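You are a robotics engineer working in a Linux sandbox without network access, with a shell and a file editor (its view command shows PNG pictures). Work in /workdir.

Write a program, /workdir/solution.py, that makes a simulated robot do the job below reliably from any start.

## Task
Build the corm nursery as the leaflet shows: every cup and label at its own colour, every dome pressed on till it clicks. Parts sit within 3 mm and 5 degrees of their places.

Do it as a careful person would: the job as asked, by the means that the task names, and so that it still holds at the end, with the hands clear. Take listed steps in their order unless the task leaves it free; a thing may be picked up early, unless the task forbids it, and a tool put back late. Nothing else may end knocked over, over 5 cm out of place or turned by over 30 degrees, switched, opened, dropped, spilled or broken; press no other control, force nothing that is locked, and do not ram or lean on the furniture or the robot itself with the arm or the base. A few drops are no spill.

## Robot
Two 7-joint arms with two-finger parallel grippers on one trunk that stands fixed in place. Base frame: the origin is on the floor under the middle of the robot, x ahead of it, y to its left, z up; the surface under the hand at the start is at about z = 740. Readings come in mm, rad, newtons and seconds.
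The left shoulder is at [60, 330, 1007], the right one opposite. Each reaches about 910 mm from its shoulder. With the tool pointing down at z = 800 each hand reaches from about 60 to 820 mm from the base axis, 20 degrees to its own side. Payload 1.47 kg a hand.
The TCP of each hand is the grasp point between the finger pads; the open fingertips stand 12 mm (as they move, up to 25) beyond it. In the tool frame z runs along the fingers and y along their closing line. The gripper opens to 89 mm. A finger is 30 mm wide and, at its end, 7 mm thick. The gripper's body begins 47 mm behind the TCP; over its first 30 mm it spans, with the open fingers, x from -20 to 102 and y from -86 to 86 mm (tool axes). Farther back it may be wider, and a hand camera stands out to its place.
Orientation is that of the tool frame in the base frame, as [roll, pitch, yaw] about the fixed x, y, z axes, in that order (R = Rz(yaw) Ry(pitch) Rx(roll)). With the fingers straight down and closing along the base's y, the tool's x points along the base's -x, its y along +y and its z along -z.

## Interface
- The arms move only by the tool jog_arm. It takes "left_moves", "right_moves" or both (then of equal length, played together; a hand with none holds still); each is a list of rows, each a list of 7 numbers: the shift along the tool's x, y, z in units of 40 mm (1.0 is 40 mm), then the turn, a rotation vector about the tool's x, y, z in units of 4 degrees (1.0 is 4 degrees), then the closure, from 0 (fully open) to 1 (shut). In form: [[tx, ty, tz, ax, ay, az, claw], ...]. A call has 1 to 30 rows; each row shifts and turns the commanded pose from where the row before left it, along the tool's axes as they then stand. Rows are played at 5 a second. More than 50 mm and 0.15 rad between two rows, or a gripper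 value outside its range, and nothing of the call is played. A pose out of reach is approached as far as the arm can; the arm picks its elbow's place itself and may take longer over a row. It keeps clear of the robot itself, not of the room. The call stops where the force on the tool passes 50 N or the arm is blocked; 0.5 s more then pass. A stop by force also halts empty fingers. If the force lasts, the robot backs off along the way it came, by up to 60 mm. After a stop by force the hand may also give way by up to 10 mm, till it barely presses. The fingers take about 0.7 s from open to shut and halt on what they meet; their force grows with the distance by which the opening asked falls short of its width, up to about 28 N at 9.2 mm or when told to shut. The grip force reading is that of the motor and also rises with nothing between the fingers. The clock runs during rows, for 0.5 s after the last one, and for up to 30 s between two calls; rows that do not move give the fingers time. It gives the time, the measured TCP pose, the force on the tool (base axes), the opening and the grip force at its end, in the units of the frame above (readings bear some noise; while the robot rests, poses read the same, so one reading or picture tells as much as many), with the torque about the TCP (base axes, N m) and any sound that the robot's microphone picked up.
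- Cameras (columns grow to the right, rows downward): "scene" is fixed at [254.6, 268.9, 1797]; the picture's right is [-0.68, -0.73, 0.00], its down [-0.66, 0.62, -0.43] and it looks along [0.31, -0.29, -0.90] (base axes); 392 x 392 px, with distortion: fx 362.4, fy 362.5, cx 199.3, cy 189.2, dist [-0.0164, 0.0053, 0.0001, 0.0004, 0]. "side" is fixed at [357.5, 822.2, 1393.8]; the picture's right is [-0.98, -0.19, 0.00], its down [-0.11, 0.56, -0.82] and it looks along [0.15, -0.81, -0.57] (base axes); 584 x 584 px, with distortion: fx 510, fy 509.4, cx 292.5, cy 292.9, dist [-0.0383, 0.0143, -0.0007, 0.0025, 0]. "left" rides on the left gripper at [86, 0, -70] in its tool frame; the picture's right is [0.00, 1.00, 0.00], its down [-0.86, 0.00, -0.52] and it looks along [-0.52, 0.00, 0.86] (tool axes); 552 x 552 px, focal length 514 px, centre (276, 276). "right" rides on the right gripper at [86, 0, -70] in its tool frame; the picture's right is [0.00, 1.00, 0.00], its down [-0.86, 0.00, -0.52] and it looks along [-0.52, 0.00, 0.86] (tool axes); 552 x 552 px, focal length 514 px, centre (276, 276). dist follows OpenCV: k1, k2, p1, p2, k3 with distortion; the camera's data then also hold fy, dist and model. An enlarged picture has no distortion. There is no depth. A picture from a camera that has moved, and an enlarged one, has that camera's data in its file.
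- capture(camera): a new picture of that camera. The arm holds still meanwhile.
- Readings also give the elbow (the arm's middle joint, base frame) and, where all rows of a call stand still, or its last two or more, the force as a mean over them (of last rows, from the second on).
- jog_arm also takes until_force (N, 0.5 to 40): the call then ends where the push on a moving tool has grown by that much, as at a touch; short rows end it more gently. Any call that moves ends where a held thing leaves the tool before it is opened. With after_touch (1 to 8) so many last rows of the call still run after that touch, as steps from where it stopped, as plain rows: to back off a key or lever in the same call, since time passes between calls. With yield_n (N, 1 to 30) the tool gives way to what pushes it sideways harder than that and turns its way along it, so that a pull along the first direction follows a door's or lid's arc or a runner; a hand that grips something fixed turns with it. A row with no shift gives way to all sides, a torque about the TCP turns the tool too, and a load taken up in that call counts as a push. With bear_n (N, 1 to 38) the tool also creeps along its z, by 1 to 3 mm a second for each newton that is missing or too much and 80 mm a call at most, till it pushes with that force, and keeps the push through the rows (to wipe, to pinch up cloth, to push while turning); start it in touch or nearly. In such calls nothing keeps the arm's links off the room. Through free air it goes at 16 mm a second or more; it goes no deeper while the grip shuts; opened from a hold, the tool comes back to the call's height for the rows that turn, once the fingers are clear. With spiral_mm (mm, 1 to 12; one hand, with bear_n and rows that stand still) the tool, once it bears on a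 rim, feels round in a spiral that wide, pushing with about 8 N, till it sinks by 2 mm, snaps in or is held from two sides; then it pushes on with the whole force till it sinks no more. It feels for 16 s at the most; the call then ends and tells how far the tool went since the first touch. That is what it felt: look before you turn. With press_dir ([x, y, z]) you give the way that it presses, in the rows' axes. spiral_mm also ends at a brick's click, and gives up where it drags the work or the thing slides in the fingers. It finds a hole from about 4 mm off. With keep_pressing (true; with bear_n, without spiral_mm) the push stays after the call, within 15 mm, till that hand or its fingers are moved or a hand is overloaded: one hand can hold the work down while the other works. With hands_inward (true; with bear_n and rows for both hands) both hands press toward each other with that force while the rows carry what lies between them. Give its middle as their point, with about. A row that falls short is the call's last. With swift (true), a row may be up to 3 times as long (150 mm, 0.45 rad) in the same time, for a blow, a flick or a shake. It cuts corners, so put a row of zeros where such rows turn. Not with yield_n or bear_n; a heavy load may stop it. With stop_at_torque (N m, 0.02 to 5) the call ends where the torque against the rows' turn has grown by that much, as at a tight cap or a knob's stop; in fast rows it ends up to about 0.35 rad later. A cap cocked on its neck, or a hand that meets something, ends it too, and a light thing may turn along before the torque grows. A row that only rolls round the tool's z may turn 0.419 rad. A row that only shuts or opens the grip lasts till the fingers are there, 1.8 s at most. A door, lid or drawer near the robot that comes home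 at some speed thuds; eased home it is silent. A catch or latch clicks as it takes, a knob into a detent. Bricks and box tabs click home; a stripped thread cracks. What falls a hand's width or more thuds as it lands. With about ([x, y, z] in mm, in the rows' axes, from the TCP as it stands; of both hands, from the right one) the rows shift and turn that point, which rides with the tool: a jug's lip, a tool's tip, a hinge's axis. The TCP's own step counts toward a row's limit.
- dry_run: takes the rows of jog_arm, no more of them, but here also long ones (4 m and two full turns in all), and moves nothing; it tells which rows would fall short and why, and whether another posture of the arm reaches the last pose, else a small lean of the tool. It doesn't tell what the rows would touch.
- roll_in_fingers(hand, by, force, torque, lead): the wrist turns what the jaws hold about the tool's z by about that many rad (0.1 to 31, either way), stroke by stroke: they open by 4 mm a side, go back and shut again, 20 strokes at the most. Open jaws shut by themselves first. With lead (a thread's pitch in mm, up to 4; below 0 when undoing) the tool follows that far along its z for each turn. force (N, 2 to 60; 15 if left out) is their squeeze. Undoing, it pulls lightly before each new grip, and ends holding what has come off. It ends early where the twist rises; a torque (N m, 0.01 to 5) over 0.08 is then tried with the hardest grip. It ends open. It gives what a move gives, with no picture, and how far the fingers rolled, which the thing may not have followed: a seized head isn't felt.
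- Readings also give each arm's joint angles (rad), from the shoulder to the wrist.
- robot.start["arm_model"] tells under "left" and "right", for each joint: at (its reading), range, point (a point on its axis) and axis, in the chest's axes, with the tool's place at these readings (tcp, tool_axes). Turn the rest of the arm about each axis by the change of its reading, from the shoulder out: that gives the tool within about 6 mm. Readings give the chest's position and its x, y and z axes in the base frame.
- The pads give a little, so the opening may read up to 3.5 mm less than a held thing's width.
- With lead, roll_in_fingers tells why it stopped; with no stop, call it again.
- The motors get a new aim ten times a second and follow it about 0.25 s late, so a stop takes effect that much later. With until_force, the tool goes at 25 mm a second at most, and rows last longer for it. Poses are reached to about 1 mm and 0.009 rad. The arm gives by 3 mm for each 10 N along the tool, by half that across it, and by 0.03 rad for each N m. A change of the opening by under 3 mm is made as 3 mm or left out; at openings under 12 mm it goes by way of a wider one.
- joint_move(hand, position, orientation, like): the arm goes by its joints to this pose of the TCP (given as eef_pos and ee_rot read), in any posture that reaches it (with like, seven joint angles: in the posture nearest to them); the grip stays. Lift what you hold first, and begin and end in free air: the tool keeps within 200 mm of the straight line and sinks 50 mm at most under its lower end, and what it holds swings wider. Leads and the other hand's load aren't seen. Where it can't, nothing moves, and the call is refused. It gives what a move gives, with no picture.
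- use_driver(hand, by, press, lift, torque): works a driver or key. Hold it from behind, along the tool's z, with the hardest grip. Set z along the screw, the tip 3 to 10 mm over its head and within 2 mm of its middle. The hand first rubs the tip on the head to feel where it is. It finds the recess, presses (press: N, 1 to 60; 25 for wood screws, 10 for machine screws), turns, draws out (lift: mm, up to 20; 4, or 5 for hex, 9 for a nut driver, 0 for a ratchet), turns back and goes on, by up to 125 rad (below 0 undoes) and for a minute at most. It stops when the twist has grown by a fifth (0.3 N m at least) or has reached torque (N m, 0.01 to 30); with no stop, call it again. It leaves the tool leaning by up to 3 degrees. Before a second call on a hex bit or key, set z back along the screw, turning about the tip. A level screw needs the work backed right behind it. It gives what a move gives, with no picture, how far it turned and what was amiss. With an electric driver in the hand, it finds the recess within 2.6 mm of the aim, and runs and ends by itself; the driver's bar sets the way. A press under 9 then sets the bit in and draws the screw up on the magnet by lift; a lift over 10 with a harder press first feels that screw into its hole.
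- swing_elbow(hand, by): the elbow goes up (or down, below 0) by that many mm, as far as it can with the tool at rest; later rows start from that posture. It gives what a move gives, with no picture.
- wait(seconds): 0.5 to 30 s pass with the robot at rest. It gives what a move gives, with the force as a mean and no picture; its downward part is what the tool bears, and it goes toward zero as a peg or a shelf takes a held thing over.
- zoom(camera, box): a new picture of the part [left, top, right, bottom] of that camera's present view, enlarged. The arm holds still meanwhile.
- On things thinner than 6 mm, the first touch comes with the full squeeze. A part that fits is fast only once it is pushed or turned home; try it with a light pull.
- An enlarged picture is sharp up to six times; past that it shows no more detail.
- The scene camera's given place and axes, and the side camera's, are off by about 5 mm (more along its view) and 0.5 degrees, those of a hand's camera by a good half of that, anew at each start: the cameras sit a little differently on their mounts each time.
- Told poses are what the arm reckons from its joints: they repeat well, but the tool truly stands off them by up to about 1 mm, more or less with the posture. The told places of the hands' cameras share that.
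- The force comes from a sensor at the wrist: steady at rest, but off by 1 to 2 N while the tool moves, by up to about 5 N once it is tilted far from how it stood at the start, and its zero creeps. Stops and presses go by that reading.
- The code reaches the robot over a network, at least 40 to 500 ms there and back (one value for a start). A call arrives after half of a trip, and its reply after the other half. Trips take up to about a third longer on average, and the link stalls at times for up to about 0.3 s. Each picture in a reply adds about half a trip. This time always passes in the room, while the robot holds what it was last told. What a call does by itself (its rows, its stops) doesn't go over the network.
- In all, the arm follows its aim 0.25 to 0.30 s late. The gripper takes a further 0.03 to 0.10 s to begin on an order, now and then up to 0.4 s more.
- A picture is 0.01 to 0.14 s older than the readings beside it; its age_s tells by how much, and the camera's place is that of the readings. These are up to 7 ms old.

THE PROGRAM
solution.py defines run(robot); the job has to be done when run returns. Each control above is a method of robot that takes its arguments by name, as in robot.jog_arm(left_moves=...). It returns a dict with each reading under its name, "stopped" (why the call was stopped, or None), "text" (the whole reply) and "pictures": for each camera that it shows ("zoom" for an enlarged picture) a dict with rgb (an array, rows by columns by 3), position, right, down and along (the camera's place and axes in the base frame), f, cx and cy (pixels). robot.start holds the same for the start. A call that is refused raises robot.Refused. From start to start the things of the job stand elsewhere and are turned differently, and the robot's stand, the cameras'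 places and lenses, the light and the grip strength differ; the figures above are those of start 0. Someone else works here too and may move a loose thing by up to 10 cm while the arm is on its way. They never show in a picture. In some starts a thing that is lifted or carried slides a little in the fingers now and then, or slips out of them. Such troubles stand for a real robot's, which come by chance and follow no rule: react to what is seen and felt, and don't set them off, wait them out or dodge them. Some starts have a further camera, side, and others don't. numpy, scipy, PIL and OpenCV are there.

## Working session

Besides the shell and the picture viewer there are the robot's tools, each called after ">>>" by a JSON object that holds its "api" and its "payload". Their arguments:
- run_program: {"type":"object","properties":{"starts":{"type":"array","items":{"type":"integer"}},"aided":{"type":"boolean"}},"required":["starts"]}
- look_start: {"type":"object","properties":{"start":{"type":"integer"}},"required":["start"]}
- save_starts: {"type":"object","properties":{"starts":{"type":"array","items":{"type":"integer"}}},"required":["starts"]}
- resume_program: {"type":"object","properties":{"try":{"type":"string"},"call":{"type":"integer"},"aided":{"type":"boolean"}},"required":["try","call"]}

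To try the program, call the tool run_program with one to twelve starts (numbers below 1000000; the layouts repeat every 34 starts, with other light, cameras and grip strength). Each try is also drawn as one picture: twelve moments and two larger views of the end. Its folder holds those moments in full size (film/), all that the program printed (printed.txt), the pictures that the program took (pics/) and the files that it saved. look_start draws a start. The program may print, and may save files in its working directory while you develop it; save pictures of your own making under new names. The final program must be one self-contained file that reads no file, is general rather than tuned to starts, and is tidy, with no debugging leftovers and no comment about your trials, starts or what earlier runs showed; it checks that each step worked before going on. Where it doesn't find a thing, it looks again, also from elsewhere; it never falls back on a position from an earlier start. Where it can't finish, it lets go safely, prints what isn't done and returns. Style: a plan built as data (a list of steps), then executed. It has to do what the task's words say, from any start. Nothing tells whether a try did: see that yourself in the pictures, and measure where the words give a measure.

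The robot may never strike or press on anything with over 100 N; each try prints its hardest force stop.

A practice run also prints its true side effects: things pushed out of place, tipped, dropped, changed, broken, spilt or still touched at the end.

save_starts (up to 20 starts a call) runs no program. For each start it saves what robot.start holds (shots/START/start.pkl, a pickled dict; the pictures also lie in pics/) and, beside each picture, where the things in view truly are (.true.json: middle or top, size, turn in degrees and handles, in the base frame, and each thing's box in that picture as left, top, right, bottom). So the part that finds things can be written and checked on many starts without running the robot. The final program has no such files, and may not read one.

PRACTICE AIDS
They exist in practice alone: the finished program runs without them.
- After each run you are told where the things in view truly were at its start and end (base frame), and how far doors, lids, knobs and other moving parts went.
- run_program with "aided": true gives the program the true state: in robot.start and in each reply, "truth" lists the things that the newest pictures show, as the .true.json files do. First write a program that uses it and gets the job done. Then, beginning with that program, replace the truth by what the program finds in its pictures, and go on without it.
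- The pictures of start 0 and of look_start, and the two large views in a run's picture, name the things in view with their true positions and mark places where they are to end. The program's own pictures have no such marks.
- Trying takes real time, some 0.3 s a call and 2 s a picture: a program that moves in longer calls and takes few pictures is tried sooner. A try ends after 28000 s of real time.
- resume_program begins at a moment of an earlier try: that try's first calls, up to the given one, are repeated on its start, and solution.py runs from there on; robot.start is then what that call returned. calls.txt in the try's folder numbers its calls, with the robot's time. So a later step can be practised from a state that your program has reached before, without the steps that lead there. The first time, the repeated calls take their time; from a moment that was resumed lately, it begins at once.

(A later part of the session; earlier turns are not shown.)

```bash
cd /workdir; grep -n "steadies" -B2 runs/048_start99/dbg.txt runs/048_start100/dbg.txt | cut -c1-220; grep -n "CUPS" -A8 runs/048_start99/dbg.txt | tail -60 | cut -c1-200 | grep -A8 -m1 "CUPS" ; awk '/press_home .*purple cup 3/{f=1} f' runs/048_start99/dbg.txt | sed -n 20,75p | cut -c1-200; ls dev; cat dev/exp.py 2>/dev/null | head -60
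```

```text
runs/048_start99/dbg.txt-416-    t754 10r unti3.0 (455.5 255.8 804.1 yaw -14.8 lean 60.0) off [ 0.1  0.1 -0.2] F [0.3, 0.3, -0.1] op 0.0 
runs/048_start99/dbg.txt-417-    t756 10r bear4.0 keepTrue (455.6 255.8 800.1 yaw -14.8 lean 60.1) off [ 0.2  0.1 -4.2] F [-0.6, 0.3, 3.6] op 0.0 
runs/048_start99/dbg.txt:418:   steadies [('left', '(455.6 255.8 800.1 yaw -14.8 lean 60.1)', '[-0.4 0.5 0.2 2.1 0.8 1.3 -1.1]')]
--
runs/048_start99/dbg.txt-553-    t989 10r unti3.0 (484.7 -20.4 804.3 yaw 45.4 lean 60.0) off [-0.1 -0.1  0. ] F [-1.8, 2.3, 1.9] op 0.0 
runs/048_start99/dbg.txt-554-    t992 10r bear4.0 keepTrue (484.9 -20.6 801.1 yaw 45.4 lean 60.1) off [ 0.1 -0.3 -3.2] F [-2.0, 2.0, 4.5] op 0.0 
runs/048_start99/dbg.txt:555:   steadies [('left', '(455.6 255.8 800.1 yaw -14.8 lean 60.1)', '[-0.4 0.5 0.2 2.1 0.8 1.3 -1.1]'), ('right', '(484.9 -20.6 801.1 yaw 45.4 lean 60.1)', '[0.1 0.8 0.2 1.6 0.7 1.4 -0.9]')]
--
runs/048_start100/dbg.txt-454-    t914 10r unti3.0 (574.4 27.7 803.6 yaw -39.3 lean 60.1) off [ 0.8  1.3 -0.4] F [0.3, -0.2, 0.3] op 0.0 
runs/048_start100/dbg.txt-455-    t917 10r bear4.0 keepTrue (574.4 27.6 801.7 yaw -39.4 lean 60.2) off [ 0.8  1.2 -2.3] F [-0.8, 1.3, 4.1] op 0.0 
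runs/048_start100/dbg.txt:456:   steadies [('left', '(574.4 27.6 801.7 yaw -39.4 lean 60.2)', '[-0.0 1.1 0.4 1.2 0.5 1.5 -0.6]')]
--
runs/048_start100/dbg.txt-586-    t1156 10r unti3.0 (574.8 -245.8 806.9 yaw 40.5 lean 50.0) off [0.9 0.1 0.1] F [-0.1, 0.2, 0.1] op 0.0 
runs/048_start100/dbg.txt-587-    t1158 10r bear4.0 keepTrue (574.8 -245.6 801.5 yaw 40.6 lean 50.0) off [ 0.9  0.3 -5.3] F [-1.4, -0.2, 4.6] op 0.0 
runs/048_start100/dbg.txt:588:   steadies [('left', '(574.4 27.6 801.7 yaw -39.4 lean 60.2)', '[-0.0 1.1 0.4 1.2 0.5 1.5 -0.6]'), ('right', '(574.8 -245.6 801.5 yaw 40.6 lean 50.0)', '[-0.2 0.9 0.1 1.3 0.5 1.6 -0.9]')]
    t975 lean 0.9 (505.0 28.3 874.1 yaw 5.0 lean 0.0) push [0.4 0.  0. ]
    t977 lean -1.5 (505.5 27.5 875.1 yaw 5.0 lean 0.0) push [-0.1 -0.3 -0.3]
choose_way ['white label in its socket']
  left cost 16.3 (429.7 467.7 748.0 yaw 112.9 lean 0.0) pick (429.7 467.7 830.5 yaw -67.1 lean 0.0) direct
steady ['white label in its socket']
    t989 10r unti3.0 (484.7 -20.4 804.3 yaw 45.4 lean 60.0) off [-0.1 -0.1  0. ] F [-1.8, 2.3, 1.9] op 0.0 
    t992 10r bear4.0 keepTrue (484.9 -20.6 801.1 yaw 45.4 lean 60.1) off [ 0.1 -0.3 -3.2] F [-2.0, 2.0, 4.5] op 0.0 
   steadies [('left', '(455.6 255.8 800.1 yaw -14.8 lean 60.1)', '[-0.4 0.5 0.2 2.1 0.8 1.3 -1.1]'), ('right', '(484.9 -20.6 801.1 yaw 45.4 lean 60.1)', '[0.1 0.8 0.2 1.6 0.7 1.4 -0.9]')]
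choose_way ['white label in its socket']
  left cost 16.3 (429.7 467.7 748.0 yaw 112.9 lean 0.0) pick (429.7 467.7 830.5 yaw -67.1 lean 0.0) direct
pick 
    t995 lean 1.1 (455.4 255.8 797.8 yaw -14.8 lean 60.0) push [ 0.2 -0.4  0.2]
    t997 lean -1.3 (456.1 255.3 798.9 yaw -14.8 lean 60.0) push [ 0.1 -0.1  0.1]
    t1002 3r  (456.6 255.6 873.0 yaw -14.8 lean 60.0) off [ 0.8  0.2 -0.4] F [0.9, 0.1, -0.2] op 0.0 
  look 77 left (429.4 467.6 875.3 yaw -67.0 lean 0.3) q[-0.4 -0.1 0.1 2.5 0.0 0.8 -1.5]
    fit v77 label (430.0 467.1 748.0 yaw 113.3 lean 0.0) d [ 0.3 -0.6  0. ] r [ 0.  -0.   0.4] m 0.85
    t1008 3r  (430.1 466.5 875.4 yaw -66.7 lean 0.3) off [ 0.1 -0.6 -0. ] F [0.3, 0.0, -0.1] op 20.8 
    t1011 9r unti5.0 (429.2 467.2 830.3 yaw -66.7 lean 0.3) off [-0.8  0.3 -0.2] F [0.0, -0.2, 0.1] op 20.8 
    t1012 3r  (429.2 467.2 830.4 yaw -66.7 lean 0.3) off [-0.8  0.3 -0.1] F [0.1, -0.1, 0.0] op 2.8 
put 
  look 78 left (422.9 236.7 897.1 yaw -84.8 lean 0.2) q[-0.1 -0.2 0.3 2.5 0.1 0.9 -1.3]
    fit v78 label (422.9 236.2 815.8 yaw 95.2 lean 0.1) d [ 0.3  0.1 -0.3] r [-0.2  0.  -0. ] m 0.78
    fit v78 label (422.9 236.2 815.8 yaw 95.2 lean 0.1) d [ 0.3  0.1 -0.3] r [-0.2  0.  -0. ] m 0.78
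    fit v78 deck (461.3 114.4 777.0 yaw -84.8 lean 0.0) d [0.1 0.2 0. ] r [ 0.  -0.   0.1] m 0.87
    t1018 3r  (424.0 215.1 896.7 yaw -84.8 lean 0.2) off [-0.4  0.  -0.6] F [0.1, 0.0, -0.2] op 2.8 
    t1019 2r unti5.0 (424.3 214.6 889.9 yaw -84.8 lean 0.2) off [ 0.1 -0.5 -0.2] F [0.0, -0.2, -0.1] op 2.8 
    t1020 3r  (425.1 215.5 890.0 yaw -84.8 lean 0.2) off [ 0.6  0.1 -0.3] F [0.1, 0.1, 0.1] op 2.8 
    t1022 18r unti4.0 (424.9 215.2 881.7 yaw -84.8 lean 0.2) off [ 0.2 -0.2 26.5] F [0.1, 0.0, 0.2] op 2.8 ['touch']
    t1025 10r bear6 (424.7 215.0 865.5 yaw -84.8 lean 0.2) off [ -0.2  -0.2 -16.2] F [-0.1, -0.1, 0.0] op 2.8 
    t1028 10r bear10 (425.6 215.1 863.1 yaw -84.8 lean 0.2) off [ 0.7 -0.1 -2.4] F [-3.1, -0.2, 10.4] op 2.8 
    t1030 lean 1.5 (424.9 214.9 864.2 yaw -84.8 lean 0.2) push [-0.2 -0.3 -0.1]
    t1031 3r  (424.8 214.9 864.2 yaw -84.8 lean 0.2) off [-0.4  0.5  2.1] F [0.1, 0.0, 0.3] op 16.8 
    t1034 3r  (424.8 214.5 899.0 yaw -84.8 lean 0.2) off [-0.4  0.1 -0.2] F [0.3, -0.2, 0.5] op 16.8 
  look 79 left (424.8 214.3 907.9 yaw -84.8 lean 0.2) q[-0.1 -0.2 0.4 2.4 0.1 0.9 -1.3]
    fit v79 label (424.9 214.5 781.5 yaw -84.8 lean 0.2) d [-0.2  0.   0.5] r [ 0.2 -0.1 -0. ] m 0.91
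choose_way ['purple label in its socket']
  left cost 1.2 (485.2 491.5 748.0 yaw 114.0 lean 0.0) pick (485.2 491.5 830.5 yaw -66.0 lean 0.0) direct
pick 
  look 80 left (485.2 491.6 875.4 yaw -66.0 lean 0.1) q[-0.4 0.1 -0.0 2.2 0.0 0.8 -1.5]
    fit v80 label (485.1 490.9 748.0 yaw 113.4 lean 0.0) d [-0.  0.  0.] r [-0.   0.   0.1] m 0.97
    t1042 3r  (485.8 490.9 875.5 yaw -66.5 lean 0.1) off [0.7 0.  0. ] F [-0.1, -0.1, 0.4] op 20.4 
    t1044 9r unti5.0 (485.0 490.2 830.0 yaw -66.5 lean 0.0) off [-0.4 -0.7 -0.5] F [0.0, -0.1, -0.1] op 20.4 
    t1046 3r  (486.0 491.0 831.8 yaw -66.5 lean 0.1) off [0.6 0.1 1.3] F [0.4, -0.1, 0.6] op 2.8 
put 
  look 81 left (476.3 241.0 898.6 yaw -85.0 lean 0.1) q[-0.1 -0.1 0.3 2.3 0.0 0.9 -1.3]
    fit v81 label (476.0 241.2 815.7 yaw 94.9 lean 0.3) d [ 0.2  0.1 -0.3] r [-0.2  0.  -0. ] m 0.76
    fit v81 label (476.0 241.2 815.7 yaw 94.9 lean 0.3) d [ 0.2  0.1 -0.3] r [-0.2  0.  -0. ] m 0.76
    fit v81 deck (461.8 114.7 777.0 yaw -84.9 lean 0.0) d [ 0.  -0.2 -0. ] r [-0.   0.  -0.1] m 0.96
    t1052 3r  (479.5 219.5 898.8 yaw -84.9 lean 0.5) off [-0.4 -0.1  0.1] F [-0.1, 0.1, 0.2] op 2.8 
    t1053 2r unti5.0 (479.7 219.6 891.9 yaw -84.9 lean 0.5) off [-0.   0.1 -0.1] F [-0.1, 0.0, 0.1] op 2.8 
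    t1054 3r  (479.8 219.6 892.1 yaw -84.9 lean 0.5) off [-0.2  0.   0.2] F [0.0, -0.1, 0.0] op 2.8 
    t1058 18r unti4.0 (480.2 219.3 864.7 yaw -84.9 lean 0.5) off [ 0.3 -0.3  7.7] F [0.3, 0.1, 0.7] op 2.8 ['touch']
    t1060 10r bear6 (480.6 219.5 864.6 yaw -84.9 lean 0.5) off [ 0.4  0.2 -0.1] F [-0.9, -0.6, 5.9] op 2.8 
    t1062 lean 1.5 (480.4 219.3 864.7 yaw -84.9 lean 0.5) push [ 0.3 -0.2  0.6]
    t1063 3r  (480.4 219.3 864.7 yaw -84.9 lean 0.5) off [-0.3  0.5  1. ] F [0.3, 0.0, 0.3] op 16.8 
  look 82 left (480.7 218.9 908.7 yaw -84.9 lean 0.1) q[-0.0 -0.0 0.3 2.3 0.0 0.9 -1.2]
after.sh
build.sh
debug.py
drops.py
ed.py
edge0.py
exp.py
exp2.py
grid.py
lib0.py
m1.py
m2.py
mkresume.py
offline.py
pics.py
post.py
probe2.py
probe3.py
probe_head.py
reach.py
replay.py
sheet.py
show.py
stats.py
t1.py
t10.py
t11.py
t12.py
t13.py
t14.py
t15.py
t16.py
t17.py
t18.py
t19.py
t2.py
t20.py
t21.py
t22.py
t23.py
t24.py
t25.py
t26.py
t27.py
t28.py
t29.py
t3.py
t30.py
t31.py
t4.py
t5.py
t6.py
t7.py
t8.py
t9.py
t_survey.py
tmp_resume.py
toss.py

# ---- experiment: press / release cycles on domes that have clicked
TRIES = 40
_plan = build_plan
def build_plan(): return [s for s in _plan() if s.kind != 'label']
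EXP = dict(n=0, last=None, poses={}, stats=Counter())
def moved_things(b):
    r = b.arms[0].robot.capture(camera='scene'); b.arms[0].listen(r)
    now = [(t['name'], np.array(t['centre'], float), t['yaw']) for t in r['truth'] if 'corm' in t['name'] or 'dome' in t['name']]
    last, EXP['last'], out = EXP['last'], now, []
    for name, c, yaw in now if last else ():
        old = min((o for o in last if o[0] == name), key=lambda o: np.linalg.norm(o[1] - c), default=None)
        if old is None or (np.linalg.norm(c - old[1]) > 30 and len(now) != len(last)): continue
        if np.linalg.norm(c - old[1]) > 3 or abs(wrap(yaw - old[2])) > 2.5:
            out.append((name[:6], b.base.local(c).round().astype(int).tolist(), round(float(np.linalg.norm(c - old[1]))), round(wrap(yaw - old[2]))))
    return out
def quick(arm):
    outward = unit((arm.tool.place - arm.shoulder) * (1, 1, 0))
    first = arm.aim.moved(arm.push[2] * (GIVE * UP + SPRAWL * outward) + SIDE_GIVE * arm.push * (1, 1, 0))
    arm.play([first.moved(UP * 2), first.moved(UP * 22)])
def release(arm, mode):
    if mode == 0: arm.ease_off()
    if mode == 1: quick(arm)
    if mode == 2: arm.lean(7.0); quick(arm)
_sign_off = Builder.sign_off
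def sign_off(self, step):
    presses = [s for s in self.plan if s.action == 'press_home']
    EXP['last'] = None; moved_things(self)
    while EXP['n'] < 54 and self.arms[0].reply['t'] < 3600 and self.arms[1].reply['t'] < 3600:
        n = EXP['n']; EXP['n'] += 1
        s, mode = presses[n % 6], (n + n // 6) % 3
        arm, pose = self.choose_presser(s); self.use(arm, helped=True); arm.claw = 1.0
        pose = self.seat(s).carry(pose)
        dbg('CYCLE', n, 'dome', n % 6, 'mode', mode)
        self.travel(arm, pose.moved(UP * 4))
        arm.lower(PRESSING_GAP + 12, 1.0, 3.0)
        for push in (8, 18): arm.lean(push)
        a = moved_things(self)
        release(arm, mode); arm.play([arm.aim] * 4)
        c = moved_things(self)
        self.back_off(arm)
        EXP['stats'][f'n{mode}'] += 1
        if a: EXP['stats']['touch'] += 1
        elif c: EXP['stats'][f'e{mode}'] += 1
        if a or c:
            dbg('EVENT', n, 'dome', n % 6, 'mode', mode, 'touch', a, 'release', c)
            arm.play([arm.aim] * 15); d = moved_things(self); dbg('   later', d)
            if any(m[2] > 3 for m in a + c + d): raise Trouble('thrown')
    dbg('STATS', sorted(EXP['stats'].items()))
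    _sign_off(self, step)
Builder.sign_off = sign_off
_print = print
def print(*a, **k):
    if k: _print(*a, **k)
    elif 'thrown' not in str(a): _print(str(a[0])[:90])
```

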